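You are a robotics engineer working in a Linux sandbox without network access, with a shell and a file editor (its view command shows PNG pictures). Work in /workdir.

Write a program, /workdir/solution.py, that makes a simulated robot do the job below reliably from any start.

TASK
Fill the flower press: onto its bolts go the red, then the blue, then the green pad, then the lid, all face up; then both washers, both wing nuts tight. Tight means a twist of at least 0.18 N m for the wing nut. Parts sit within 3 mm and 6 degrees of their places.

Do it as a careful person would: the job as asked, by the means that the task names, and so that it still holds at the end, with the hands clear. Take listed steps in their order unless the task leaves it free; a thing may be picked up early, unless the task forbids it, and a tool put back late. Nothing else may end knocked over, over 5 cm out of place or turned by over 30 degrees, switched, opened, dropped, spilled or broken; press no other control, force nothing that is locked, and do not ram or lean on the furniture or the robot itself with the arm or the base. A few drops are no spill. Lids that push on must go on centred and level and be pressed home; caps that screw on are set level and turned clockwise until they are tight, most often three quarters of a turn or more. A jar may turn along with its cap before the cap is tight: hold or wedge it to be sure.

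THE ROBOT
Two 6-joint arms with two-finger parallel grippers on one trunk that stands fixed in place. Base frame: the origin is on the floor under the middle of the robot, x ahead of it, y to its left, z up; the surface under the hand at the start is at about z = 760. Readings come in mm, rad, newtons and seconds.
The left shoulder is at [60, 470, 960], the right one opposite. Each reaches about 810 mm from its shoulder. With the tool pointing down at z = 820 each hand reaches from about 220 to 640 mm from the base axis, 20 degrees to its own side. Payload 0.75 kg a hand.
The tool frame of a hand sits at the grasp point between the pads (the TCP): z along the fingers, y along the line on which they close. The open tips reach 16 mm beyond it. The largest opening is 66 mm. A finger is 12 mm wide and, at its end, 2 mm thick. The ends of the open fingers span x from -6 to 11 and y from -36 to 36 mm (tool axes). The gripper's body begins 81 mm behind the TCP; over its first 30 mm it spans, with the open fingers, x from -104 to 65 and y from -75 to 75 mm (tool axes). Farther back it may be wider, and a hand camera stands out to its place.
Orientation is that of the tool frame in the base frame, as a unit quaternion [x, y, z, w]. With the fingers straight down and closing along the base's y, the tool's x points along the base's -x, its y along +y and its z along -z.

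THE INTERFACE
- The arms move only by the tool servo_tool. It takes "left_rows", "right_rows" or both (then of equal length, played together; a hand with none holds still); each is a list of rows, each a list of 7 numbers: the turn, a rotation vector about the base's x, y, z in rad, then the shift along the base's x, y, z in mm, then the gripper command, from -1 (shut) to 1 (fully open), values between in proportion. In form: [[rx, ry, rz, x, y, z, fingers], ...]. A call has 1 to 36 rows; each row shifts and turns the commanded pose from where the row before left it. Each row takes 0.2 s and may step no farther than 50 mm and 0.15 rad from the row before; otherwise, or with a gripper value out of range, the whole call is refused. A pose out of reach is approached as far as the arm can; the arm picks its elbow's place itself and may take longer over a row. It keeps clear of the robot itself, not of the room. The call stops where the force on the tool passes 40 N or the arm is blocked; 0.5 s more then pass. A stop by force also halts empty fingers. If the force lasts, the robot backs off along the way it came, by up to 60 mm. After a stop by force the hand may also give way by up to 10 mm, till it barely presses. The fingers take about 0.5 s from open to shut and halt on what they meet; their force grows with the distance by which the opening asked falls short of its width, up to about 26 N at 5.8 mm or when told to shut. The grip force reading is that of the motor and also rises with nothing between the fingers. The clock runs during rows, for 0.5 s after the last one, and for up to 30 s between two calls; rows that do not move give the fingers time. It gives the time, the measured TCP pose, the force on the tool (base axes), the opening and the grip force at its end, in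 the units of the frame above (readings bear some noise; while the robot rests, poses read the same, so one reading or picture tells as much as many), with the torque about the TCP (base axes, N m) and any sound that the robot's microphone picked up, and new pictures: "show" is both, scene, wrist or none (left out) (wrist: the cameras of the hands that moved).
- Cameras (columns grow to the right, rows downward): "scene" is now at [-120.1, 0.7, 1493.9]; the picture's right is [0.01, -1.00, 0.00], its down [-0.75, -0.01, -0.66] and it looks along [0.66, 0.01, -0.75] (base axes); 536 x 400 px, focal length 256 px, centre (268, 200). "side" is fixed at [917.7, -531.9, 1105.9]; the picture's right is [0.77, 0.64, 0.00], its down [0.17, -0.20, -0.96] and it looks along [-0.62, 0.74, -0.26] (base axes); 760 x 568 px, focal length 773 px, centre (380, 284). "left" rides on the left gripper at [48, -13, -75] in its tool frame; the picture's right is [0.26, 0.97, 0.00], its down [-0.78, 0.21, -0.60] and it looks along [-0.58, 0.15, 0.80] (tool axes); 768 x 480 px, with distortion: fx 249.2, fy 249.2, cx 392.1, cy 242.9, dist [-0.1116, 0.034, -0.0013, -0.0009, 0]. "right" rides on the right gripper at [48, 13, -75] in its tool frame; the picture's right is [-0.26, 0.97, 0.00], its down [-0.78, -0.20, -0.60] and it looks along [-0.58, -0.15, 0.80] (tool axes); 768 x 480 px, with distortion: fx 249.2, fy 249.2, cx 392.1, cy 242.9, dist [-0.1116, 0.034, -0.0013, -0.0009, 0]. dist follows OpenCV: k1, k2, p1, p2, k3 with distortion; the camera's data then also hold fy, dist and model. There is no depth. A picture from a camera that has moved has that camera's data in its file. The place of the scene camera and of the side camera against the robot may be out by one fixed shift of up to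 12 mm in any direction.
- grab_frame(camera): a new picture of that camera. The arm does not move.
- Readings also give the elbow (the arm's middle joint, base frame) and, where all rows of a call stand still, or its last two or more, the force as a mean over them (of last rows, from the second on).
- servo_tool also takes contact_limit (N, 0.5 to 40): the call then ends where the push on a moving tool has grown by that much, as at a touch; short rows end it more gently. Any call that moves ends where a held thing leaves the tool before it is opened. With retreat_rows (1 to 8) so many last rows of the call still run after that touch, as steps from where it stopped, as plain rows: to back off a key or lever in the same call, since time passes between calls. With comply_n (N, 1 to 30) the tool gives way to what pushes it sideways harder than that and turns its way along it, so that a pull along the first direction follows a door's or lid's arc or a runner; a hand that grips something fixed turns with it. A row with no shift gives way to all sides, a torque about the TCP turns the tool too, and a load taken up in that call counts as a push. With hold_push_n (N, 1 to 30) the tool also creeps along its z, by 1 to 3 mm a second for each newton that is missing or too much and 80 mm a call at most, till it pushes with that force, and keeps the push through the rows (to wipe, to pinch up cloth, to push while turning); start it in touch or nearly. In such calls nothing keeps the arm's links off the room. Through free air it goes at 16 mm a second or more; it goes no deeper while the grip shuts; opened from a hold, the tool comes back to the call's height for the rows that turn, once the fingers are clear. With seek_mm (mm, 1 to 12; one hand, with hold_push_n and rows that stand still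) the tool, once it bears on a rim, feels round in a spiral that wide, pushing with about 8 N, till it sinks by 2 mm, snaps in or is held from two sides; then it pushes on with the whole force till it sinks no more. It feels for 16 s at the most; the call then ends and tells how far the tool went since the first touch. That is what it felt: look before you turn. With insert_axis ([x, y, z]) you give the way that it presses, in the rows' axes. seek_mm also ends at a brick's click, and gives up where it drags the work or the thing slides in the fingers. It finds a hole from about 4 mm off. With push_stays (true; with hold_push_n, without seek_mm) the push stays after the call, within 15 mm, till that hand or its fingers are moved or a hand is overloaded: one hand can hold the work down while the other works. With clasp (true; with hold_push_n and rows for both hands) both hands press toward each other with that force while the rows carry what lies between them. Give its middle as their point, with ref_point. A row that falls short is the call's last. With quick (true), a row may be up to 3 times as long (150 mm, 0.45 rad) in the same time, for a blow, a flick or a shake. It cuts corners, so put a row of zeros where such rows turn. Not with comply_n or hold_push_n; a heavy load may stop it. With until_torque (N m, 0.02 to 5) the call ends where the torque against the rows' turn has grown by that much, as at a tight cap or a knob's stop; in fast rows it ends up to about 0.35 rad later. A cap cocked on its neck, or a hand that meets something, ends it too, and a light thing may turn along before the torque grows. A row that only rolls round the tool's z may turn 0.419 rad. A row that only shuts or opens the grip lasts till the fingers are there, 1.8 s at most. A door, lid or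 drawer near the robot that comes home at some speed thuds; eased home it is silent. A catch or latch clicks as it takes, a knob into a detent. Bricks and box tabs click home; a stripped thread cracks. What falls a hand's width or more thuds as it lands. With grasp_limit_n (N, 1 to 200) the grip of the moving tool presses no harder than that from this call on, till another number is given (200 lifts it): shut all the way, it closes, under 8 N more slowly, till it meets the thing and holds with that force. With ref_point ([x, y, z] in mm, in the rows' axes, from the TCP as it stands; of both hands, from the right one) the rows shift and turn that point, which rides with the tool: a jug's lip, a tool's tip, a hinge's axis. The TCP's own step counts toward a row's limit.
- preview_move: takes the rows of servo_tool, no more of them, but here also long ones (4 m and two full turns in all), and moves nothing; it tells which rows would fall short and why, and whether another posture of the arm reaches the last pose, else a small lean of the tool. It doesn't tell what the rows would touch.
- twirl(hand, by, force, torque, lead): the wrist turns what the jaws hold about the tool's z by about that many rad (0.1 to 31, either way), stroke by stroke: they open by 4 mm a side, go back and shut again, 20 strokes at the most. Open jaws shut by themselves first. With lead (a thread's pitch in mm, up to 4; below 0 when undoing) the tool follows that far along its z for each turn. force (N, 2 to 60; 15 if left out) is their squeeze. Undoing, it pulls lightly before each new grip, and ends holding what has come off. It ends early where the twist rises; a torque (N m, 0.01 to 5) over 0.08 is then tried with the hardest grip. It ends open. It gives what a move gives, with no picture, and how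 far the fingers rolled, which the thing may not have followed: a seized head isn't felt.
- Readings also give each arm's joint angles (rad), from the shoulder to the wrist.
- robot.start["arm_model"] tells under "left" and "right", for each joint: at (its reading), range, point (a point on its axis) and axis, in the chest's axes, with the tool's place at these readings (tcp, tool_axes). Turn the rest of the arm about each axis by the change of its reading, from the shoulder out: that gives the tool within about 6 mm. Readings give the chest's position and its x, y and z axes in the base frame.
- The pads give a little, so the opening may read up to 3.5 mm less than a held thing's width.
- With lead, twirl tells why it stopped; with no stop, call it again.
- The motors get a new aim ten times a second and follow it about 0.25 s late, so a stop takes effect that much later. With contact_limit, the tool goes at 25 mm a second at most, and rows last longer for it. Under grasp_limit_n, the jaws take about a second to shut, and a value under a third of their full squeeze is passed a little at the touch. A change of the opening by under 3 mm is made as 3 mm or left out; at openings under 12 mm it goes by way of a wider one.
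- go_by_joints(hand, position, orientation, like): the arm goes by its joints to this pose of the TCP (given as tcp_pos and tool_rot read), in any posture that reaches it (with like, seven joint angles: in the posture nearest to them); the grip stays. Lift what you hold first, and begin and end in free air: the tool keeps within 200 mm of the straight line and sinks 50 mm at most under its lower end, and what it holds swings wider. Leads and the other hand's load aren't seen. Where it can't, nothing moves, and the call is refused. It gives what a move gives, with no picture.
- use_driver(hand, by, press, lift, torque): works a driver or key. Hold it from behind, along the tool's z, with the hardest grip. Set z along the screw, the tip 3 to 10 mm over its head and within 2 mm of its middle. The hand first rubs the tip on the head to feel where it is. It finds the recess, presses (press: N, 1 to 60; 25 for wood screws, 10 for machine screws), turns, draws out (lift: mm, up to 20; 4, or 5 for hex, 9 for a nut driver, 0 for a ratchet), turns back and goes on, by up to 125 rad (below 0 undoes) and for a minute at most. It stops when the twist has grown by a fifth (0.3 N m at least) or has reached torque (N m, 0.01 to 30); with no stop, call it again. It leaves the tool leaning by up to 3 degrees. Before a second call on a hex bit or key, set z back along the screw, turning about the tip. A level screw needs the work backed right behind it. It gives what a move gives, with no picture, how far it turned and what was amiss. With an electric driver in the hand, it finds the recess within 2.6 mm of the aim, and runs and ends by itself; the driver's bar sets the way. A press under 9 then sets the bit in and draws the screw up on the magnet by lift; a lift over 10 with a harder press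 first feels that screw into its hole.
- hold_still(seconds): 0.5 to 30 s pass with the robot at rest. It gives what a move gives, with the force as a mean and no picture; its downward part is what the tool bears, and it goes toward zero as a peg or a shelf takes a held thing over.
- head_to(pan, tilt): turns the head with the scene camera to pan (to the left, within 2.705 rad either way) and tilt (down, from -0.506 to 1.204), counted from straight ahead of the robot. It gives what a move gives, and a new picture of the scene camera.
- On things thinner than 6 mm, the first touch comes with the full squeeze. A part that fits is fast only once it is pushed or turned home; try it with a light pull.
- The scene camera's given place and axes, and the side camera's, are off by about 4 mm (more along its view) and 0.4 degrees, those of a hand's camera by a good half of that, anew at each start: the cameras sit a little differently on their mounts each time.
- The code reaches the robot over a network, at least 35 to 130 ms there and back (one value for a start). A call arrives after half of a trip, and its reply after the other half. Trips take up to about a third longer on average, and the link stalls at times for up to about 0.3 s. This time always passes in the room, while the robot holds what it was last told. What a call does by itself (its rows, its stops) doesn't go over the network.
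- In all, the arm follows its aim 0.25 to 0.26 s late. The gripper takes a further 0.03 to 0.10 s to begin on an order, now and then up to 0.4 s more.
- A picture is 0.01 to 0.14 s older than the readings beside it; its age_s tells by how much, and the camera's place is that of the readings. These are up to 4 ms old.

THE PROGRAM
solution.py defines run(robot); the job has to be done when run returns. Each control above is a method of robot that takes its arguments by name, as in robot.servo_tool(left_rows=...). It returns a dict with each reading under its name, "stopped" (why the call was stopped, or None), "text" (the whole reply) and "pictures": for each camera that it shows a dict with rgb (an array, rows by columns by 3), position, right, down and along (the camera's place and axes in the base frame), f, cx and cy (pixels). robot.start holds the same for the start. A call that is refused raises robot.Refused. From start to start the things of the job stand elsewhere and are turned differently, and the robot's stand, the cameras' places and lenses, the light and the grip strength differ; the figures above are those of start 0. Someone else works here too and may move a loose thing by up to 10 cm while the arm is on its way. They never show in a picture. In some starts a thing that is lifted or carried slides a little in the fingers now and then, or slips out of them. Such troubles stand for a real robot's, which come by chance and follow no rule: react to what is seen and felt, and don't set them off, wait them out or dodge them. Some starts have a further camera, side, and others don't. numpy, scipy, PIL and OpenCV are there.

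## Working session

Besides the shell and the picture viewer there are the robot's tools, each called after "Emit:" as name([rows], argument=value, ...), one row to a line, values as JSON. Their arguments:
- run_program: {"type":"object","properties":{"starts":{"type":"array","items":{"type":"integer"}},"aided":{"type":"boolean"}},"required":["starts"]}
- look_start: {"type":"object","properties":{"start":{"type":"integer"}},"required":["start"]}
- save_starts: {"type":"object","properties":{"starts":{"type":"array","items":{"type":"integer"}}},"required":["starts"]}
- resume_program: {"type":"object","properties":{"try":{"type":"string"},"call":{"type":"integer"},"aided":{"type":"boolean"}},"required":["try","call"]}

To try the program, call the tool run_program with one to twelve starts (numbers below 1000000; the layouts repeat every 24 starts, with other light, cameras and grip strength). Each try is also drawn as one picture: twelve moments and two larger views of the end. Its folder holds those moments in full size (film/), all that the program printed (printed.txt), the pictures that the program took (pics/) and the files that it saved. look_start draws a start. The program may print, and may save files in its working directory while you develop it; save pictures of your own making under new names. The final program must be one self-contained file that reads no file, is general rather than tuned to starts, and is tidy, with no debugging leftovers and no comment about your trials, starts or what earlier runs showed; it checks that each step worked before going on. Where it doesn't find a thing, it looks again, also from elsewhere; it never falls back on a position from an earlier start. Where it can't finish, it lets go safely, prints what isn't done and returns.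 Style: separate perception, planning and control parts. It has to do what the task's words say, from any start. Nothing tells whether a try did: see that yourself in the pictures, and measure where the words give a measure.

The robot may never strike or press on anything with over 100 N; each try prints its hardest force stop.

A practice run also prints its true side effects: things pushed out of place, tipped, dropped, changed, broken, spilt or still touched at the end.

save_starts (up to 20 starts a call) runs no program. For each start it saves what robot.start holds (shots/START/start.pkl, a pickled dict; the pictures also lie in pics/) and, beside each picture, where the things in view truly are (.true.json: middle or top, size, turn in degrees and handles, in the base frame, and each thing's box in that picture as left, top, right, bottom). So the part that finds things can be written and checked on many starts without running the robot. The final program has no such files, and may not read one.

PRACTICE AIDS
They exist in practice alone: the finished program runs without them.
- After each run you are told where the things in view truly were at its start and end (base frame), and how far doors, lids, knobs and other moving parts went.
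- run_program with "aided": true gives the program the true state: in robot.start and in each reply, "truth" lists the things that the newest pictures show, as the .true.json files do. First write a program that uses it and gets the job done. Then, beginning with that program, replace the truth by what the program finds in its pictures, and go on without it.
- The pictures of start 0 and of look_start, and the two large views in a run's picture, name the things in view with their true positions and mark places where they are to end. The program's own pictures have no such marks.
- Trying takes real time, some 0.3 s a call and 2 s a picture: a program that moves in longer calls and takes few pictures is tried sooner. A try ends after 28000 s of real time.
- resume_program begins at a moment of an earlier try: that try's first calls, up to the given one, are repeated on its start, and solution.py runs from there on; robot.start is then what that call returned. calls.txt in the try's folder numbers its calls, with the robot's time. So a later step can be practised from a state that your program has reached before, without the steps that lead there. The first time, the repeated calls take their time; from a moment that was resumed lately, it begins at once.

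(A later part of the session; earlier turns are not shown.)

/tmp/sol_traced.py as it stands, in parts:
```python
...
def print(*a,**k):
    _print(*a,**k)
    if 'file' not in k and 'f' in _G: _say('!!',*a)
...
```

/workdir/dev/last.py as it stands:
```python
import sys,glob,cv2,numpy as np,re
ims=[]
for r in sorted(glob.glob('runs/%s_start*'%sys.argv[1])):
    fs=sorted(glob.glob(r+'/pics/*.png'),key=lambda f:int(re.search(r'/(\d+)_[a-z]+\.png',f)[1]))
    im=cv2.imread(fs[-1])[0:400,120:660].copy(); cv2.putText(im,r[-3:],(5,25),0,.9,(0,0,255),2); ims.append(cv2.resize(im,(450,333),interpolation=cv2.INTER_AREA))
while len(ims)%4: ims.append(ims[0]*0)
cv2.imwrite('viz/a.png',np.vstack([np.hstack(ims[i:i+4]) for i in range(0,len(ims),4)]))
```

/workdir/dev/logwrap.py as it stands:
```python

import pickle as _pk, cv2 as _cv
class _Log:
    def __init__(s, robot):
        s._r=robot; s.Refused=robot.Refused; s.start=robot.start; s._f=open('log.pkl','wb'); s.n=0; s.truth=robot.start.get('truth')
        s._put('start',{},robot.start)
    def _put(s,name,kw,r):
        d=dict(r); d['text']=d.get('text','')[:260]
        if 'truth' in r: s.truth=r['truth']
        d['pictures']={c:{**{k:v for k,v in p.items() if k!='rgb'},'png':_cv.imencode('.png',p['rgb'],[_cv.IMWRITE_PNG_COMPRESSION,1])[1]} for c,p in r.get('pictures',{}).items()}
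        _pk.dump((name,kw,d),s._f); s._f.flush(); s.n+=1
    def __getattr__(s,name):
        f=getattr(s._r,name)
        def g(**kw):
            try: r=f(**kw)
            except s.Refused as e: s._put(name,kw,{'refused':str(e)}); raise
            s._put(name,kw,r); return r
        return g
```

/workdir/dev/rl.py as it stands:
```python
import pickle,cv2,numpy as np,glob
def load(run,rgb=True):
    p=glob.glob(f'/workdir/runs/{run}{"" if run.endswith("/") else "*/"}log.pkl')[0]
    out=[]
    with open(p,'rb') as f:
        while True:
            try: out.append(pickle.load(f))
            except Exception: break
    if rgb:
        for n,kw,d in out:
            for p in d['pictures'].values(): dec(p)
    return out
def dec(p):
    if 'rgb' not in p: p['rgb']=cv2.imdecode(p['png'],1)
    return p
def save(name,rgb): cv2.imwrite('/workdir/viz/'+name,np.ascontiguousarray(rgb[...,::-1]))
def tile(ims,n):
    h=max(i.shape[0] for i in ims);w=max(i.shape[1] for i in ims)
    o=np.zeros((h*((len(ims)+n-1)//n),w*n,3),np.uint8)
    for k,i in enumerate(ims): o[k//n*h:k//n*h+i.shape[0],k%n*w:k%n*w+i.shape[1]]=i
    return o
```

```bash
cd /workdir; cp solution.py dev/traced_055.py; python3 dev/last.py 055; show(){ grep -B$3 -A$4 "$2" runs/055_start$1/trace.txt | cut -c1-165; echo ------; }; show 216 "held up" 8 12; show 216 "has tipped" 10 3; show 200 "missed the nut" 9 26
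```

```text
 424   840 let_go (441.7 -203.5 762.8 y-150.2 t19.0)
 427   847 shut_on -> False 0.0
 428   849 inspect wing nut [ 440.42 -201.26  767.  ]
 438   867  _accept -> wing nut True 0.61 (441.9 -204.4 760.0 y31.9 t0.1)
 438   867 == tighten the right wing nut cpu 95
 438   867 pick left press (492.7 85.1 760.0 y92.1 t0.2) press c1.9 lean -30/-30 goal (480.7 -34.9 760.0 y90.2 t0.2)
 444   884  _follow -> press Press 0.85 n69 d[-1.55  0.14  0.73 -0.13 -0.    1.61]
 447   888  _follow -> press Press 0.81 n66 d[-0.22 -0.46 -0.33 -0.19 -0.08  1.29]
 453   906 !! Setback in 'tighten the right wing nut': the left hand is held up
 455   911 inspect press [492.16  85.27 812.97]
 456   912  reset_aim -> left False
 465   928  _accept -> press True 0.83 (493.9 83.4 759.9 y93.3 t0.2)
 465   928 pick left press (493.9 83.4 759.9 y93.3 t0.2) press c1.9 lean -20/-20 goal (480.7 -34.9 760.0 y90.2 t0.2)
 470   941  _follow -> press Press 0.86 n64 d[-0.01 -0.33  0.13 -0.17 -0.14 -0.05]
 473   944  _follow -> press Press 0.90 n45 d[ 0.05  0.08 -0.13 -0.13 -0.22 -0.03]
 475   948  _lower_around -> miss [-0.52 -0.31 -0.38  0.11  0.    0.11]
 476   950  shut_on -> True 49.4
 478   956 hold_press -> (482.4 -32.9 760.0 y90.3 t0.0)
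 478   956 pick right wing nut (441.9 -204.4 760.0 y31.9 t0.1) hub_grips c0.0 lean 0/0 goal (441.9 -204.4 760.0 y31.9 t0.1)
 483   966  _follow -> wing nut Nut 0.65 n49 d[ 0.05 -0.06  0.59  0.07 -0.01 -0.19]
 486   969  _follow -> wing nut Nut 0.53 n64 d[ 0.18  0.03 -0.37  0.26  0.02  0.13]
------
 495   987 _follow -> press Bolt 0.85 n61 d[-0.21 -0.74  0.05  0.17 -0.25 -0.11]
 498   992 held_pose -> [ 0.17  0.12 -0.02  2.12 -0.57  9.74] False
 498   992 _follow -> press Press 0.77 n60 d[ 0.29 -1.32  0.36  0.04  1.5   0.02]
 498   992 _follow -> press Bolt 0.70 n61 d[ 0.14 -0.26  0.21 -0.01 -0.22  0.06]
 510  1013 _touch_down -> landing [ 0.62  1.43 -0.24] miss [-2.29 -2.68 -0.07  1.05 -1.08  0.3 ] F[-2.3 -2.7 -1.2]
 512  1014 held_pose -> [ 0.27  0.34  0.12  2.21 -0.64 10.16] False
 512  1014 _depths_on -> [-0.09]
 512  1014 _depths_on -> [-0.09]
 525  1036 _touch_down -> landing [-0.1   1.48 -0.07] miss [-1.19 -3.13  0.21  1.02 -0.48  0.16] F[2.5 2.7 3.8]
 527  1037 held_pose -> [-1.37 -0.29  2.38 -4.48 43.01  0.94] True
 527  1037 !! Setback in 'tighten the right wing nut': the wing nut has tipped in the fingers
 531  1051 let_go (445.2 -202.6 766.9 y32.8 t43.1)
 534  1058 shut_on -> False 0.0
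 542  1072 _follow -> press Press 0.89 n66 d[ 0.36 -0.98 -0.42 -0.04 -0.09  0.21]
------
 778  1570 shut_on -> True 11.7
 780  1576 _turn -> False wrist -44 tq 0.07 twist 0.06 open 11.7 z 820.9 hub 821.7
 785  1585 _follow -> wing nut Nut 0.70 n75 d[-0.15  0.23  0.07 -0.34 -0.05  0.87]
 786  1588 shut_on -> True 11.7
 794  1598 _turn -> False wrist -43 tq 0.07 twist 0.03 open 11.7 z 820.6 hub 821.2
 799  1608 _follow -> wing nut Nut 0.69 n72 d[-0.    0.33 -0.27 -0.   -0.34  3.32]
 800  1610 shut_on -> True 11.7
 808  1620 _turn -> False wrist -40 tq 0.08 twist 0.09 open 11.3 z 820.4 hub 820.6
 813  1631 _follow -> wing nut Nut 0.62 n62 d[-0.01  0.98  0.01 -0.26 -0.64 18.09]
 820  1662 !! Setback in 'tighten the left wing nut': the fingers missed the nut's hub
 827  1674 _follow -> press Press 0.84 n65 d[-0.39  1.62 -0.2   0.08  0.03  0.26]
 827  1674 inspect wing nut [493.73 119.24 828.14]
 829  1680  reset_aim -> left False
 839  1698  _accept -> wing nut True 0.55 (494.4 119.1 820.1 y-57.6 t0.5)
 839  1698 pick right press (491.4 45.4 760.0 y87.8 t0.0) press c1.2 lean -30/-30 goal (489.9 44.9 759.9 y88.3 t0.2)
 844  1713  _follow -> press Press 0.85 n67 d[-0.23  0.17 -0.78 -0.42 -0.04  0.26]
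 847  1717  _follow -> press Press 0.85 n43 d[-0.11  0.63  0.43  0.25 -0.14 -0.17]
 854  1728  _lower_around -> miss [ 0.33  0.69 -0.56  0.46 -0.13  0.02]
 855  1730  shut_on -> True 49.5
 856  1732 hold_press -> (493.8 47.7 760.0 y88.1 t0.0)
 860  1740 _follow -> wing nut Nut 0.66 n60 d[-0.51 -0.13  0.3  -0.13 -0.62 -0.38]
 864  1746 _follow -> wing nut Nut 0.65 n78 d[ 0.05 -0.07  0.03 -0.35  0.3   0.06]
 865  1749 shut_on -> True 11.7
 866  1750 _turn -> False wrist -45 tq 0.05 twist 0.06 open 11.7 z 818.6 hub 820.3
 871  1760 _follow -> wing nut Nut 0.68 n72 d[-0.25  0.69  0.04 -0.52 -0.15  0.92]
 873  1765 shut_on -> True 11.7
 880  1774 _turn -> True wrist -28 tq 0.34 twist 0.29 open 11.5 z 821.4 hub 820.2
 889  1788 _follow -> press Press 0.82 n68 d[ 0.67  1.08 -0.13  0.06  0.04 -0.68]
 889  1788 == slide the press back to its place cpu 89
 891  1800 !! The press is filled and both wing nuts are tight.
 891  1800 end cpu 89
------
```

View /workdir/viz/a.png

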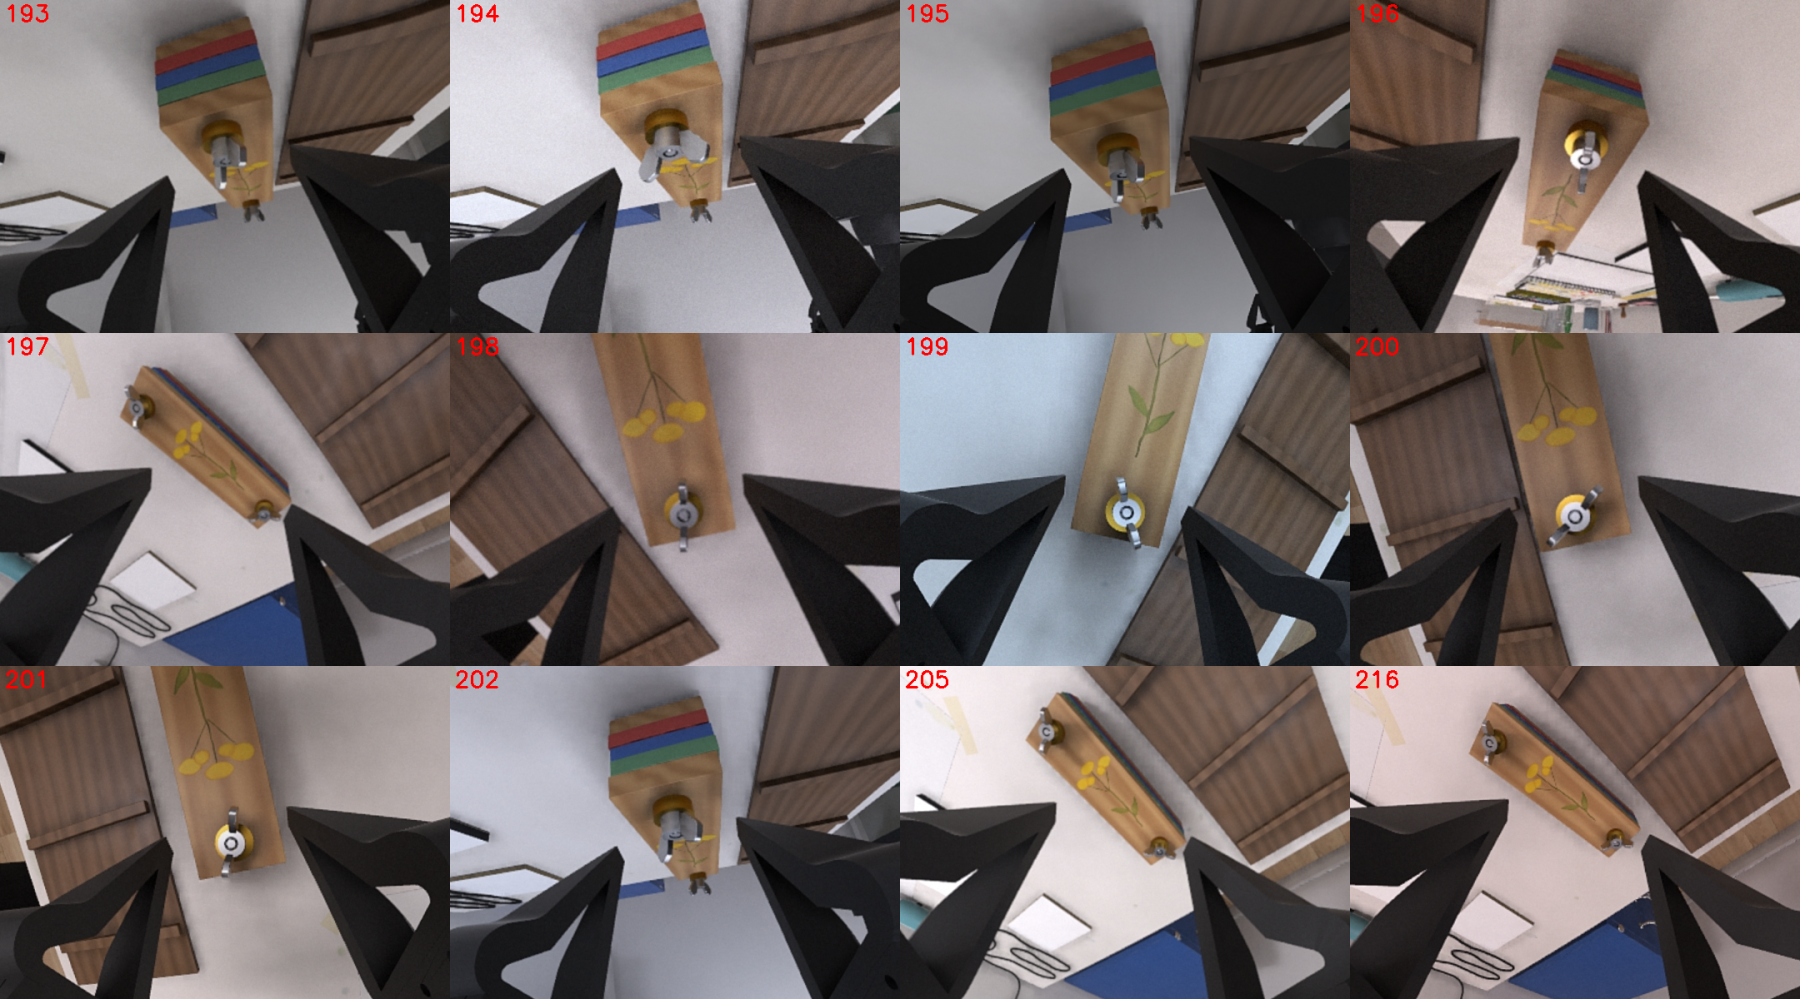

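```bash
cd /workdir; export OMP_NUM_THREADS=1 OPENBLAS_NUM_THREADS=1; show(){ grep -B$3 -A$4 "$2" runs/055_start$1/trace.txt | cut -c1-165; echo ------; }; show 201 "missed the nut" 4 1; show 202 "left the tool" 8 6;  sed -n '/== stand the wing/,/== tighten/p' runs/055_start193/trace.txt | cut -c1-175; cat > /tmp/l.py <<'E'
import sys; sys.path.insert(0,'/workdir/dev')
from rl import *
run,a,b,side=sys.argv[1],int(sys.argv[2]),int(sys.argv[3]),sys.argv[4]
L=load(run+'/',False)
for i in range(a,b+1):
    n,k,d=L[i]
    if n=='grab_frame': continue
    r=np.array(k.get(side+'_rows',[[0]*7])); print(i,n[:5],len(r),r[:,:6].sum(0).round(2).tolist(),d[side+'_tcp_pos'],d[side+'_force'],d[side+'_wrist_torque'],d[side+'_opening'],[d[side+'_joint angles'][j] for j in (0,1,3,4,5,6)],d.get('stopped') or '')
E
python3 /tmp/l.py 055_start200 808 821 left
```

```text
 571  1125 shut_on -> True 11.2
 578  1134 _turn -> False wrist -133 tq 0.24 twist 0.32 open 11.2 z 820.1 hub 820.3
 583  1144 _follow -> wing nut Nut 0.54 n63 d[-0.09 -0.15 -0.05 -0.05 -0.17 -6.46]
 589  1155 shut_on -> False 18.2
 589  1155 !! Setback in 'tighten the right wing nut': the fingers missed the nut's hub
 596  1168 _follow -> press Press 0.60 n65 d[-0.05 -1.86  0.11  0.29  0.42  0.88]
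------
 594  1144  _lower_around -> miss [ 0.26  0.33 -0.16  0.75  0.07  0.12]
 595  1146  shut_on -> True 49.7
 598  1153 hold_press -> (488.9 17.9 760.0 y90.7 t0.0)
 598  1153 pick left wing nut (406.2 182.2 766.0 y117.9 t0.1) hub_grips c0.0 lean 0/0 goal (406.2 182.2 766.0 y117.9 t0.1)
 603  1162  _follow -> wing nut Nut 0.69 n45 d[ 0.47 -0.02  0.06 -0.06 -0.12  0.25]
 606  1166  _follow -> wing nut Nut 0.74 n59 d[ 0.18 -0.24 -0.75 -0.04 -0.07 -0.66]
 609  1171  _lower_around -> miss [ 0.53 -0.65  0.08 -0.17 -0.08  0.01]
 610  1173  shut_on -> True 11.9
 611  1174 !! Setback in 'tighten the left wing nut': stopped in row 5 (left hand): the held thing left the tool; the commanded pose is now the measured one
 618  1187 _follow -> press Press 0.82 n75 d[ 0.54  0.29 -0.13  0.03  0.07 -0.5 ]
 618  1187 inspect wing nut [407.3  180.43 773.  ]
 620  1193  reset_aim -> left False
 630  1211  _accept -> wing nut True 0.69 (405.2 182.4 766.0 y104.1 t0.1)
 630  1211 pick right press (489.1 18.1 760.0 y90.3 t0.0) press c1.3 lean -30/-30 goal (485.6 19.8 759.7 y90.9 t0.1)
 635  1227  _follow -> press Press 0.86 n70 d[ 0.09 -0.16 -0.64 -0.31 -0.04  0.04]
------
 327   596 == stand the wing nuts up cpu 55
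 327   596 pick left wing nut (482.4 257.0 766.5 y158.6 t90.1) span_grips c1.2 lean -35/45 goal (484.0 265.4 761.1 y0.0 t10.0)
 333   614  _follow -> wing nut Nut 0.53 n40 d[ 0.38 -0.13  0.85  0.13 -0.05  0.6 ]
 336   617  _follow -> wing nut Nut 0.52 n47 d[ 0.14  0.11  0.83 -0.11 -0.04  0.31]
 339   622  _lower_around -> miss [ 0.69 -0.4   1.68  0.11 -0.01  0.1 ]
 340   623  shut_on -> True 32.3
 341   629 !! Setback in 'stand the wing nuts up': stopped in row 26 (left hand): the held thing left the tool; the commanded pose is now the measured one
 343   634 inspect wing nut [480.35 263.59 767.  ]
 344   635  reset_aim -> left False
 354   653  _accept -> wing nut False 0.00 None
 354   653 _accept -> wing nut False 0.28 (309.0 305.3 768.4 y175.4 t89.4)
 354   653 _accept -> wing nut False 0.00 None
 354   653 _accept -> wing nut False 0.33 (494.2 85.2 761.5 y73.9 t2.7)
 354   653 _accept -> wing nut False 0.30 (718.6 256.4 760.0 y160.3 t0.0)
 354   653 _accept -> wing nut False 0.31 (426.3 96.5 760.0 y89.4 t0.1)
 354   653 inspect wing nut [301. 303. 767.]
 363   695  _accept -> wing nut False 0.31 (276.7 282.1 756.9 y87.6 t7.3)
 372   728  _close_views -> LOW 3
 372   728  _accept -> wing nut False 0.32 (275.0 256.1 763.7 y87.9 t10.3)
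 410   811 _accept -> wing nut False 0.23 (279.1 301.2 772.5 y49.5 t89.9)
 410   811 _accept -> wing nut False 0.00 None
 410   811 _accept -> wing nut False 0.22 (780.2 -97.0 760.0 y10.2 t0.0)
 410   811 _accept -> wing nut False 0.27 (412.8 297.2 772.5 y-45.6 t89.7)
 410   811 _accept -> wing nut False 0.29 (327.4 -115.8 766.0 y-53.0 t74.6)
 410   811 inspect wing nut [286. 294. 773.]
 420   857  _accept -> wing nut False 0.24 (277.2 305.7 772.5 y32.4 t90.3)
 420   857 inspect wing nut [ 499. -318.  767.]
 430   884  _accept -> wing nut False 0.00 None
 430   884 inspect wing nut [763. -96. 767.]
 439   904  _accept -> wing nut False 0.00 None
 477   976 _accept -> wing nut False 0.29 (418.0 294.0 772.5 y-49.5 t91.1)
 477   976 _accept -> wing nut False 0.00 None
 477   976 _accept -> wing nut False 0.26 (343.3 -117.7 762.1 y-4.4 t26.7)
 477   976 _accept -> wing nut False 0.44 (450.5 215.1 766.5 y12.3 t90.4)
 477   976 _accept -> wing nut False 0.31 (268.7 279.5 772.5 y89.0 t89.7)
 477   976 inspect wing nut [452.21 207.29 766.41]
 487  1022  _accept -> wing nut True 0.46 (450.5 214.9 766.5 y15.3 t89.9)
 487  1022 pick right wing nut (461.3 -104.9 766.6 y-2.0 t89.1) span_grips c1.3 lean -35/44 goal (460.7 -157.2 761.1 y-150.0 t10.0)
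 493  1043  _follow -> wing nut Nut 0.64 n39 d[-0.51  0.87 -0.92  0.33  0.   -0.27]
 496  1046  _follow -> wing nut Nut 0.68 n47 d[ 0.19  0.01  0.08 -0.19  0.24 -0.28]
 500  1052  _lower_around -> miss [ 0.64  0.21 -0.44 -0.09 -0.05 -0.4 ]
 501  1054  shut_on -> True 32.6
 505  1068 let_go (460.2 -158.3 762.1 y-149.8 t9.9)
 508  1075 shut_on -> False 0.0
 509  1077 inspect wing nut [ 459.56 -157.12  767.  ]
 519  1094  _accept -> wing nut True 0.58 (461.6 -160.0 760.0 y30.5 t0.2)
 519  1094 pick left press (453.0 102.8 759.8 y89.5 t0.1) press_grips c0.6 lean 20/20 goal (453.0 62.8 759.8 y89.5 t0.1)
 525  1119  _follow -> press Press 0.77 n119 d[-1.53 -0.14 -1.28  0.07  0.27 -0.07]
 528  1123  _follow -> press Press None
 531  1126  _follow -> press Press None
 531  1126 !! Setback in 'stand the wing nuts up': the press is no longer where it was
 533  1130 inspect wing nut [452.63 207.21 766.53]
 542  1146  _accept -> wing nut True 0.47 (450.9 215.0 766.5 y13.5 t88.9)
 542  1146 inspect press [452.76 102.85 812.83]
 551  1167  _accept -> press True 0.79 (452.3 102.8 759.8 y89.4 t0.4)
 551  1167 pick left press (452.3 102.8 759.8 y89.4 t0.4) press_grips c0.6 lean 20/20 goal (467.3 102.8 759.8 y89.4 t0.4)
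 556  1182  _follow -> press Press 0.77 n118 d[-0.72  0.06 -0.52  0.33  0.52  0.07]
 559  1184  _follow -> press Press None
 562  1187  _follow -> press Press None
 562  1187 !! Setback in 'stand the wing nuts up': the press is no longer where it was
 564  1192 inspect wing nut [452.77 207.22 766.63]
 573  1208  _accept -> wing nut True 0.52 (450.3 214.7 766.3 y12.7 t89.6)
 573  1208 inspect press [451.54 103.07 812.81]
 582  1226  _accept -> press True 0.80 (452.4 102.8 759.9 y89.4 t0.6)
 582  1226 pick right press (452.4 102.8 759.9 y89.4 t0.6) press_grips c0.6 lean 30/30 goal (452.4 62.8 759.9 y89.4 t0.6)
 588  1248  _follow -> press Press 0.73 n108 d[-0.73 -0.34  1.19  0.5   0.36  0.06]
 591  1251  _follow -> press Press 0.66 n87 d[-0.09  1.27  0.1   0.33  0.1   0.13]
 600  1264  _lower_around -> miss [-1.21 -0.6  -2.19  0.08  0.31  0.25]
 601  1266  shut_on -> True 49.6
 605  1274 hold_press -> (451.4 65.4 760.0 y89.9 t0.0)
 610  1281 _follow -> press Press 0.71 n110 d[-0.54 -0.08 -0.01 -0.11 -0.28  0.3 ]
 610  1281 inspect wing nut [452.07 206.91 766.38]
 620  1303  _accept -> wing nut True 0.48 (450.8 215.0 766.4 y11.8 t89.6)
 620  1303 pick left wing nut (450.8 215.0 766.4 y11.8 t89.6) span_grips c2.9 lean -15/56 goal (371.4 201.3 768.1 y-60.0 t19.0)
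 625  1313  _follow -> wing nut Nut 0.61 n42 d[-0.15 -0.29 -0.21  0.17 -0.11  1.1 ]
 628  1316  _follow -> wing nut Nut 0.58 n52 d[ 0.02 -0.39 -0.64  0.55 -0.4   0.01]
 631  1321  _lower_around -> miss [-0.88  0.26 -0.19  0.02  0.33 -0.02]
 632  1323  shut_on -> True 32.6
 635  1332 let_go (372.0 201.8 768.4 y-59.8 t19.2)
 638  1339 shut_on -> False 0.0
 639  1340 inspect wing nut [369.81 200.41 773.  ]
 649  1359  _accept -> wing nut True 0.66 (371.7 202.5 766.0 y118.9 t0.0)
 649  1359 == tighten the right wing nut cpu 231
808 servo 2 [0.0, -0.0, -0.28, -0.77, -0.27, -0.04] [492.2, 122.3, 837.8] [6.2, -3.7, -0.9] [0.1, 0.04, 0.08] 11.3 [0.681, 0.892, 0.897, -0.007, 1.398, -0.707] 
809 servo 1 [0.02, 0.01, 0.02, -0.31, 1.38, -8.62] [492.2, 122.2, 838.0] [2.4, -1.7, -3.0] [-0.11, -0.17, -0.08] 11.3 [0.681, 0.892, 0.897, -0.007, 1.398, -0.707] 
810 servo 4 [0.0, 0.0, 0.0, 0.0, 0.0, 0.0] [491.2, 122.8, 838.9] [-3.5, 3.0, -1.1] [-0.09, -0.05, -0.02] 47.6 [0.681, 0.892, 0.894, -0.007, 1.408, -0.707] 
811 servo 27 [-0.01, -0.01, 3.14, -1.29, 5.64, -0.52] [491.0, 126.8, 837.2] [4.3, -3.8, 0.0] [0.03, 0.12, 0.01] 47.6 [0.674, 0.871, 0.937, -0.005, 1.375, 2.429] 
812 hold_ 1 [0, 0, 0, 0, 0, 0] [490.9, 126.9, 837.1] [3.4, -2.9, -0.1] [0.06, 0.08, -0.04] 47.6 [0.674, 0.871, 0.937, -0.005, 1.375, 2.429] 
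814 servo 36 [-0.0, -0.0, -1.05, 4.41, 1.88, -0.12] [494.3, 126.7, 841.1] [-3.4, 2.4, -0.7] [-0.01, -0.01, -0.01] 47.6 [0.67, 0.871, 0.925, -0.003, 1.377, 1.381] 
815 servo 36 [0.0, -0.0, -1.11, 2.91, 1.57, 0.02] [499.1, 126.2, 845.2] [-4.7, 2.9, -0.6] [-0.04, -0.07, 0.0] 47.6 [0.667, 0.873, 0.909, -0.007, 1.379, 0.271] 
816 servo 23 [0.01, 0.0, -0.56, -0.15, 0.22, 0.01] [501.5, 125.6, 847.3] [-0.8, 0.8, 0.7] [-0.04, 0.0, -0.05] 47.6 [0.665, 0.873, 0.899, -0.007, 1.381, -0.288] 
817 servo 11 [0.01, 0.01, -0.11, -5.26, -7.31, 0.61] [493.2, 121.1, 838.3] [-1.3, 1.6, 0.2] [0.01, 0.05, -0.01] 47.6 [0.682, 0.906, 0.867, -0.01, 1.421, -0.377] 
818 servo 4 [0.0, -0.0, -0.01, 3.09, -0.96, 5.55] [497.2, 118.5, 849.4] [-1.6, 0.4, -0.5] [0.01, 0.02, -0.01] 47.6 [0.682, 0.908, 0.826, -0.012, 1.449, -0.387] 
819 servo 9 [-0.01, -0.01, -0.0, -0.73, 0.63, -0.92] [495.7, 118.2, 843.1] [-1.4, 0.9, -0.7] [-0.02, -0.11, 0.01] 47.6 [0.681, 0.897, 0.869, -0.007, 1.405, -0.391] 
820 servo 5 [0.0, 0.0, 0.0, 0.6, -0.49, -0.19] [496.5, 118.8, 848.2] [-2.9, 3.5, -1.1] [0.0, 0.01, -0.02] 47.6 [0.681, 0.897, 0.85, -0.007, 1.428, -0.391] 
821 servo 4 [0.0, 0.0, 0.0, 0.0, 0.0, 0.0] [496.8, 118.7, 848.5] [-2.5, 2.7, -0.7] [0.02, 0.06, 0.01] 61.2 [0.681, 0.897, 0.848, -0.007, 1.428, -0.391] 
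```

```bash
cd /workdir && ls && ls src dev && wc -l src/* solution.py && cat dev/build.sh
```

```text
cases
dev
pics
runs
shots
solution.py
src
start0
viz
dev:
__pycache__
ba0.py
ba1.py
build.sh
cal.pkl
core.py
core0.py
drops.py
dry.py
ed.py
em.py
exp_base.py
film.py
grab.py
hard.py
kin.py
last.py
lg.py
logwrap.py
mkexp.sh
mm.py
montage.py
ov.py
play.py
pp.py
probe.py
probe2.py
rl.py
sag.py
sag2.py
sag3.py
sh.py
shapes_old.py
solution_041.py
solution_048.py
src_047
src_048
trace.py
traced_055.py
transplant.py
wipe.py

src:
00_head.py
10_geometry.py
15_kinematics.py
20_shapes.py
30_pictures.py
35_filter.py
40_scene.py
45_planning.py
46_planner.py
50_control.py
60_looking.py
65_handling.py
70_job.py
    21 src/00_head.py
   112 src/10_geometry.py
    75 src/15_kinematics.py
   409 src/20_shapes.py
   347 src/30_pictures.py
   138 src/35_filter.py
   372 src/40_scene.py
   130 src/45_planning.py
   337 src/46_planner.py
   200 src/50_control.py
   144 src/60_looking.py
   382 src/65_handling.py
   208 src/70_job.py
  2961 solution.py
  5836 total
#!/bin/bash
cd /workdir; cat src/*.py > solution.py
if [ "$1" != clean ]; then cat dev/logwrap.py dev/trace.py $1 >> solution.py; fi
python3 -m pyflakes solution.py 2>/dev/null; python3 -c "import solution" && wc solution.py; rm -rf __pycache__
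```

```bash
cd /workdir && cat src/65_handling*
```

```text
# ======================================================================================
# Control 3: handling
# ======================================================================================

NUT_SINKS, PITCH = 2.7, 1.0         # how far a nut drops over its bolt before the thread begins
TIGHT_READING = 0.33                # N m at the wrist: the 0.18 asked for, the joint's friction and a margin


class HoleSearch:
    """How the bolts may stand from where they were seen, given the landings that have failed. A guess is a shift along x
    and y and a turn about the load's middle; `spokes` lead from there to the bolts."""

    def __init__(self, catch, spokes):
        steps = np.arange(-25, 26) * catch / 5
        self.guesses = np.stack(np.meshgrid(steps, steps, steps[10:-10] / BOLT_X if len(spokes) > 1 else [0.0]), -1)
        self.catch, self.shifts = catch, [np.array([[1, 0], [0, 1], [-y, x]]) for x, y, _ in spokes]
        distance = np.linalg.norm(self.guesses * [1, 1, 1.5 * BOLT_X], axis=-1) / catch
        self.belief = np.exp(-0.5 * distance ** 2) + 0.03 * np.exp(-0.1 * distance ** 2)

    def best(self):
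        return self.guesses.reshape(-1, 3)[ndimage.gaussian_filter(self.belief, 3).argmax()]

    def note_failure(self, tried, depths):
        """A slab that has tilted has dropped over the bolt at its lower end."""
        near = np.array([np.exp(-(np.linalg.norm((self.guesses - tried) @ shift, axis=-1) / self.catch) ** 4) for shift in self.shifts])
        dropped = depths > depths.min() + 4.5
        self.belief *= (0.1 + near[dropped]).prod(0) * (1 - 0.85 * near[~dropped].max(0))


class Hands(Lookout):
    """Picks things up, sets them down, puts them over the bolts and turns the nuts."""

    def __init__(self, robot):
        super().__init__(robot)
        self.attempt = None

    def pick(self, move):
        arm, part = move.arm, move.part
        self.attempt = Attempt(arm, part, move.grip.tool[:3, 2], move.goal[:3, 3])
        self.travel(arm, move.grip.above(55))
        arm.open_to(max(move.grip.opening, 44))
        self.scene.estimator.loosen_height(arm.side)
        part.sure = False
        for height in (55, 20, 35):
            self.go_straight(arm, move.grip.above(height), 90)
            if self.scene.track(self.look(arm), part) and height < 55:
                break
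        else:
            raise Setback("the %s is no longer where it was" % part.name)
        grip = move.grip
        arm.open_to(grip.opening)
        self._lower_around(arm, grip)
        if not arm.shut_on(grip.widths):
            raise Setback("the fingers missed the %s" % part.name)
        hold = invert(arm.tool) @ part.pose
        across = apply(hold, part.shape.hull)[:, 1]
        arm.load = Load(part, shifted(hold, -Y_AXIS * (across.min() + across.max()) / 2), grip, part.pose)
        part.lose(part.middle)

    def _lower_around(self, arm, grip):
        for height, lift in ((12, 2.5), (0, 0.7)):
            self.go_straight(arm, grip.above(height), 40, learn=bool(height))
            if arm.settle(grip.above(height), FINGERTIP, 0.7 + height / 12, lift, tries=5) > 4 + height / 4:
                raise Setback("the %s hand is held up" % arm.side)
        if grip.bear:
            arm.bear_down(grip.bear)

    @staticmethod
    def check_load(arm):
        if not arm.holds(arm.load.grip.widths):
            raise Setback("the %s has slipped" % arm.load.part.name)

    def let_go(self, arm, z=None):
        """Open and rise. The part is expected where it was held, or level below there at the height z."""
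        load, arm.load = arm.load, None
        T = arm.tool @ load.hold
        self.scene.estimator.put(load.part, T if z is None else level_pose(*T[:2, 3], z, yaw_of(T)), spread(1.5, 1.5, 0.02, 0.03))
        arm.open_to(load.grip.opening)
        self.go_straight(arm, shifted(arm.tool, UP * 45), learn=False)

    def _lay_flat(self, arm):
        """Lower the upper end of a slab that stands on the other end, as far as the hand can. It swivels in the fingers."""
        slab, start, path = arm.load.part, arm.tool, []
        corners = apply(start @ arm.load.hold, slab.shape.hull)
        lever = apply(start, FINGERTIP) - corners[np.argsort(corners[:, 2])[:2]].mean(0)
        for angle in np.arange(4 * DEG, 86 * DEG - angle_between(lever, UP), 4 * DEG):
            tool = shifted(start, turn(unit(np.cross(UP, lever)) * angle) @ lever - lever)
            if np.isinf(self.planner.strain(arm, tool) + self.planner.crowding(arm, tool, SLAB_OPENING, slab)):
                break
            path.append(self.planner.joints(arm, tool))
        if path:
            arm.glide(path, speed=40, learn=False)

    def _shed(self, arm, released):
        """A nut may stay wedged on a finger by its wings: feel for it, and press it off where it was to be left."""
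        opening = arm.fingers
        for depth in (8, 12, 16, 16):
            wedged = arm.shut_on((5, FULL_OPENING))
            arm.open_to(opening)
            if not wedged:
                return
            self.go_straight(arm, released, 30, learn=False)
            arm.bear_down(depth)
            self.go_straight(arm, shifted(released, UP * 45), learn=False)

    def put_down(self, arm, goal):
        """How the part has come to rest remains to be seen."""
        part, tool = arm.load.part, goal @ invert(arm.load.hold)
        self.travel(arm, shifted(tool, UP * 10))
        self.check_load(arm)
        self.go_straight(arm, shifted(tool, UP * 1.5), 25)
        arm.settle(shifted(tool, UP * 1.5), FINGERTIP, 3, 1.2, 0.05, tries=3)
        arm.bear_down(1.5)
        if not part.shape.small and abs(goal[2, 0]) > 0.8:
            self._lay_flat(arm)
        self.let_go(arm)
        part.lose(self.scene.spot_under(part.middle))
        if part in self.scene.nuts:
            self._shed(arm, tool)

    def carry(self, move):
        self.pick(move)
        self.put_down(move.arm, move.goal)

    def _put_back(self, arm):
        """Set the load down as it lay or, if the hand can't do that, as the hand stood."""
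        load = arm.load
        if self.planner.best_goal(arm, load.part, load.hold, load.grip.opening, [Goal(load.origin, 0)]):
            self.put_down(arm, load.origin)
        else:
            now, before = (apply(T, load.part.shape.hull)[:, 2].min() for T in (load.grip.tool @ load.hold, load.origin))
            self.put_down(arm, shifted(load.grip.tool @ load.hold, UP * max(before - now, 0)))

    def _free(self, arm):
        if arm.load and arm.opening < 1:
            arm.load.part.lose(self.scene.spot_under(apply(arm.tool, FINGERTIP)))
            arm.load = None
        if arm.load and arm.load.origin is not None:
            with contextlib.suppress(Setback):
                self._put_back(arm)
        if arm.load:
            self.let_go(arm)
        elif apply(arm.tool, FINGERTIP)[2] < OVERHEAD:
            arm.open_to(min(max(arm.fingers, arm.opening + 14), FULL_OPENING))
            self.go_straight(arm, shifted(arm.tool, UP * 50), learn=False)

    def free_hands(self):
        """Put back what is carried, let go of all else and rise clear."""
        for arm in self.arms.values():
            with contextlib.suppress(Setback):
                if not arm.holds_press:
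                    self._free(arm)
        with contextlib.suppress(Setback):
            self.release_press()

    def recover(self):
        """After a setback: note what has failed, and free the hands."""
        if self.attempt:
            self.planner.failures.append(self.attempt)
        self.attempt = None
        self.free_hands()

    # ---- Over the bolts

    def _see_load(self, arm, view):
        """Measure the load's pose in the hand; returns how far its middle has slid."""
        self.check_load(arm)
        load, before = arm.load, arm.load.hold
        hold, slid = self.scene.held_pose(view, load.part.shape, load.expected)
        if hold is None:
            raise Setback("the %s can't be made out in the fingers" % load.part.name)
        swivelled = np.abs(apply(hold - load.expected, load.part.shape.hull)).max() > 4
        load.hold, load.expected = hold, hold if slid or swivelled else load.expected
        tipped = angle_between((load.grip.tool @ hold)[:3, 2], load.origin[:3, 2])
        if tipped > (7 if load.part in self.scene.nuts else 15) * DEG:
            raise Setback("the %s has tipped in the fingers" % load.part.name)
        return slid * np.linalg.norm((hold - before)[:3, 3])

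    def _tool_for(self, arm, place, shift):
        """The tool's pose that has the load at `place` in the frame of the press, then shifted."""
        return shifted(self.scene.press.pose @ place @ invert(arm.load.hold), shift)

    def _see_bolts(self, arm, place, bolts):
        scene, press = self.scene, self.scene.press
        points = apply(press.pose, [point + rim for bolt in bolts for point in (bolt.tip, bolt.foot + UP * bolt.seat)
                                    for rim in 6 * circle(4)])
        scene.estimator.loosen(press, spread(0.5, 0.05, 0.001, 0.004))
        scene.estimator.loosen_height(arm.side)
        peeks = self.planner.peeks(arm, self.cameras[arm.side], self._tool_for(arm, place, UP * 11), points)
        self.travel(arm, peeks[0])
        seen = False
        for tool in peeks:
            self.go_straight(arm, tool, 90)
            view = self.look(arm)
            self._see_load(arm, view)
            seen = scene.track(view, press)
            seen |= any([scene.track_bolt(view, bolt) for bolt in bolts])
        if not seen:
            press.sure = False
            raise Setback("the press is no longer where it was")

    def _touch_down(self, arm, tool, catch, push):
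        """Bring the load just over its place and bear down. Returns how far from there it landed, in x, y and turn."""
        point = arm.load.hold[:3, 3]
        self.go_straight(arm, shifted(tool, UP * 6), learn=False)
        arc = arm.shoulder_arc(point)[0]
        spin = 0.03 if arm.load.part.shape.small else 0.005
        arm.settle(shifted(tool, arc * 3.5), point, catch, 1.4, spin, tries=4)
        height = -arm.miss(tool, point)[2]
        arm.settle(shifted(tool, arc * height), point, 0.4 * catch, 1.0, spin)
        landing = -arm.miss(tool, point)
        arm.bear_down(landing[2] + push)
        return np.append((landing[:3] - arc * landing[2])[:2], landing[5])

    def _depths_on(self, arm, bolts):
        """How far the load's underside is below the tip of each bolt."""
        return apply(invert(arm.tool @ arm.load.hold) @ self.scene.press.pose, [bolt.tip for bolt in bolts])[:, 2]

    def _landings(self, arm, place, bolts, catch, push):
        """Try to get the load's holes over the bolts, and yield whenever it seems to sink.
        At `place` its underside is level with their tips; it drops over them from up to `catch` off."""
        spokes = [self.scene.press.pose[:3, :3] @ (bolt.tip - place[:3, 3]) for bolt in bolts]
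        search, levels, sinking = HoleSearch(catch, spokes), [0.0], False
        for attempt in range(12):
            if sinking or attempt % 4 == 0:
                self._see_bolts(arm, place, bolts)
            guess, level = search.best(), np.clip(np.median(levels), -2.5, 1.5)
            tool = self._tool_for(arm, place @ level_pose(0, 0, 0, guess[2]), (*guess[:2], -level))
            landing = guess + self._touch_down(arm, tool, catch, push)
            slide = self._see_load(arm, self.look(arm))
            levels.append(self._depths_on(arm, bolts).min())
            sinking = levels[-1] > level + 0.9
            if sinking:
                yield
            depths = self._depths_on(arm, bolts)
            search.note_failure(landing, depths)
            if slide > catch:
                search = HoleSearch(catch, spokes)
            self.go_straight(arm, shifted(arm.tool, UP * max(8, depths.max() + 4)), 30, learn=False)
        raise Setback("the %s won't go over the bolt" % arm.load.part.name)

    def _sinks_on(self, arm, bolts):
        """Aim lower once more: a load that only rests on a bolt's tip stays there."""
        before = self._depths_on(arm, bolts).min()
        self.go_straight(arm, shifted(arm.tool, -UP * 7), 12, learn=False)
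        self._see_load(arm, self.look(arm))
        return self._depths_on(arm, bolts).min() > min(before + 3, 8)

    def _lower_load(self, arm, seat):
        """Down along the bolts until the load, or the fingertips under it, are at `seat` in the frame of the press."""
        tips = apply(invert(arm.load.hold), finger_corners(FINGER_CUTS[:1], 0, 0))[:, 2].min()
        seat = shifted(seat, UP * max(-tips, 0))
        step = -arm.miss(self._tool_for(arm, seat, 0), arm.load.hold[:3, 3])[:3] * [0.5, 0.5, 1]
        for _ in range(3):
            self.go_straight(arm, shifted(arm.tool, -step), 25, learn=False)
            self.check_load(arm)
            step = -arm.miss(self._tool_for(arm, seat, 0), arm.load.hold[:3, 3])[2] * UP
            if step[2] < 1.8:
                return
        if step[2] > 5:
            raise Setback("the %s sticks on the bolts" % arm.load.part.name)

    def slip_on(self, arm, seat, bolts, catch):
        """Put the held slab or washer over the bolts and leave it at `seat` in the frame of the press."""
        for _ in self._landings(arm, shifted(seat, UP * (BOLT_TOP - seat[2, 3])), bolts, catch, 9.0):
            if self._sinks_on(arm, bolts):
                break
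        self._lower_load(arm, seat)
        self.let_go(arm, (self.scene.press.pose @ seat)[2, 3])

    # ---- The press

    def hold_press(self, move):
        """Grip the base, slide it to the move's goal and hold it down there."""
        arm, press = move.arm, self.scene.press
        self.pick(move)
        hold, arm.load, arm.holds_press = arm.load.hold, None, True
        self._note_press(arm.tool @ hold)
        tool = move.goal @ invert(press.pose) @ arm.tool
        if flat_distance(tool[:3, 3], arm.tool[:3, 3]) > 3:
            self.go_straight(arm, tool, 50, learn=False)
            arm.settle(tool, FINGERTIP, 3, 3, 0.03, tries=2)
        self.go_straight(arm, shifted(arm.tool, -UP * 8), 20, learn=False)
        self._note_press(arm.tool @ hold)

    def _note_press(self, T):
        self.scene.estimator.put(self.scene.press, level_pose(*T[:2, 3], TABLE_Z, yaw_of(T)), spread(1.2, 0.2, 0.005, 0.012))

    def release_press(self):
        for arm in (arm for arm in self.arms.values() if arm.holds_press):
            arm.holds_press = False
            arm.follow([arm.q], learn=False)
            arm.open_to(SLAB_OPENING)
            self.go_straight(arm, shifted(arm.tool, UP * 60), learn=False)
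            self._note_press(self.scene.press.pose)
            self.scene.press.sure = self.scene.track(self.look(arm), self.scene.press)

    def slide_press(self, move):
        self.hold_press(move)
        self.release_press()

    # ---- Turning a nut

    def _turn(self, arm, tool, hub, end, step, push):
        """Turn the gripped nut clockwise until the last joint is at `end` or the nut is tight. Returns whether it is."""
        angle, firm = end - arm.wrist, 0
        path = self.planner.stroke(arm, shifted(tool, -UP * push), hub, angle)
        arm.load.origin = None
        for piece in np.array_split(path, min(int(abs(angle) / step) + 1, len(path))):
            arm.follow(list(piece), learn=False, rest=False)
            self.check_load(arm)
            firm = firm + 1 if arm.torque[2] > TIGHT_READING - 0.04 else 0
            if arm.torque[2] > TIGHT_READING and (firm > 1 or arm.twist > TIGHT_READING):
                return True
        return False

    def _release_nut(self, arm, z):
        """Relax the wrist, open, and note where the nut is on its bolt."""
        arm.follow([arm.q], learn=False, rest=False)
        nut, T = arm.load.part, arm.tool @ arm.load.hold
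        arm.load = None
        self.scene.estimator.put(nut, level_pose(*T[:2, 3], z, yaw_of(T)), spread(1.0, 0.3, 0.01, 0.08))
        arm.open_to(Nut.size + 14)

    def _is_on_bolt(self, arm):
        """Nudge the held nut both ways along the press: on the bolt it can't move against the hand that holds the press."""
        tool, along, places = shifted(arm.tool, -UP * 3), self.scene.press.pose[:3, 0], []
        for shift in (4.5, -4.5, 0):
            self.go_straight(arm, shifted(tool, along * shift), 25, learn=False)
            places.append((arm.tool - self.planner.other(arm).tool)[:3, 3] @ along)
        self.check_load(arm)
        return places[0] - places[1] < 3

    def start_nut(self, arm, bolt):
        """Put the held nut over the bolt and turn it as far as the wrist goes, so that the thread takes."""
        tip, origin = apply(self.scene.press.pose, bolt.tip), arm.load.origin
        tool = hub_tool(tip, self.planner.azimuth_at(arm, tip, WRIST_TURN - 20 * DEG))
        place = invert(self.scene.press.pose) @ level_pose(*tip, yaw_of(tool @ arm.load.hold))
        for _ in self._landings(arm, place, [bolt], 0.55, 7.0):
            angle = arm.wrist + WRIST_TURN
            self._turn(arm, arm.tool, (arm.tool @ arm.load.hold)[:3, 3], -WRIST_TURN, 7.0, 4.0)
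            if self._is_on_bolt(arm):
                self._release_nut(arm, tip[2] - NUT_SINKS - PITCH * angle / (2 * np.pi))
                return
            arm.load.origin = origin

    def _over_nut(self, arm, nut):
        """The tool's pose at which a stroke begins."""
        hub = nut.pose[:3, 3]
        middle = self.planner.azimuth_at(arm, hub, STROKE_END[arm.side] + 110 * DEG)
        return hub_tool(hub, middle + wrap(yaw_of(nut.pose) - middle, np.pi))

    def return_to_nut(self, arm, nut, T):
        """Lower the open hand around a nut that is already on its bolt, at about the pose T."""
        self.scene.estimator.put(nut, T, spread(1.5, 0.5, 0.02, 0.1))
        self.travel(arm, shifted(self._over_nut(arm, nut), UP * 30))
        arm.open_to(Nut.size + 14)
        if not self.scene.track(self.look(arm), nut):
            nut.sure = False
            raise Setback("the wing nut is no longer on its bolt")
        self.go_straight(arm, self._over_nut(arm, nut), 40)

    def turn_nut(self, arm, nut, seat):
        """One stroke: turn the open hand back, grip the hub and turn on. Returns whether the nut is tight."""
        start = self.planner.joints(arm, self._over_nut(arm, nut))
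        back = self.planner.stroke(arm, self._over_nut(arm, nut), nut.pose[:3, 3], arm.wrist - arm.kin.sense * start[5])
        arm.follow(back[-2::-1] + [start])
        nut.sure = False
        self.scene.track(self.look(arm), nut)
        tool, hub = self._over_nut(arm, nut), nut.pose[:3, 3]
        grip = Grip(tool, Nut.size + 14, held_widths(Nut.width), 0)
        if arm.settle(tool, FINGERTIP, 0.8, 1.2, 0.06, tries=5) > 4 or not arm.shut_on(grip.widths):
            raise Setback("the fingers missed the nut's hub")
        arm.load = Load(nut, invert(tool) @ nut.pose, grip, None)
        before, near_seat = arm.wrist, hub[2] < seat + 1.3
        tight = self._turn(arm, tool, hub, STROKE_END[arm.side], 0.45 if near_seat else 1.7, 1.0)
        self._release_nut(arm, max(seat, hub[2] - PITCH * (before - arm.wrist) / (2 * np.pi)))
        if tight and hub[2] > seat + 3.5:
            raise Setback("the wing nut jams above its washer")
        return tight
```

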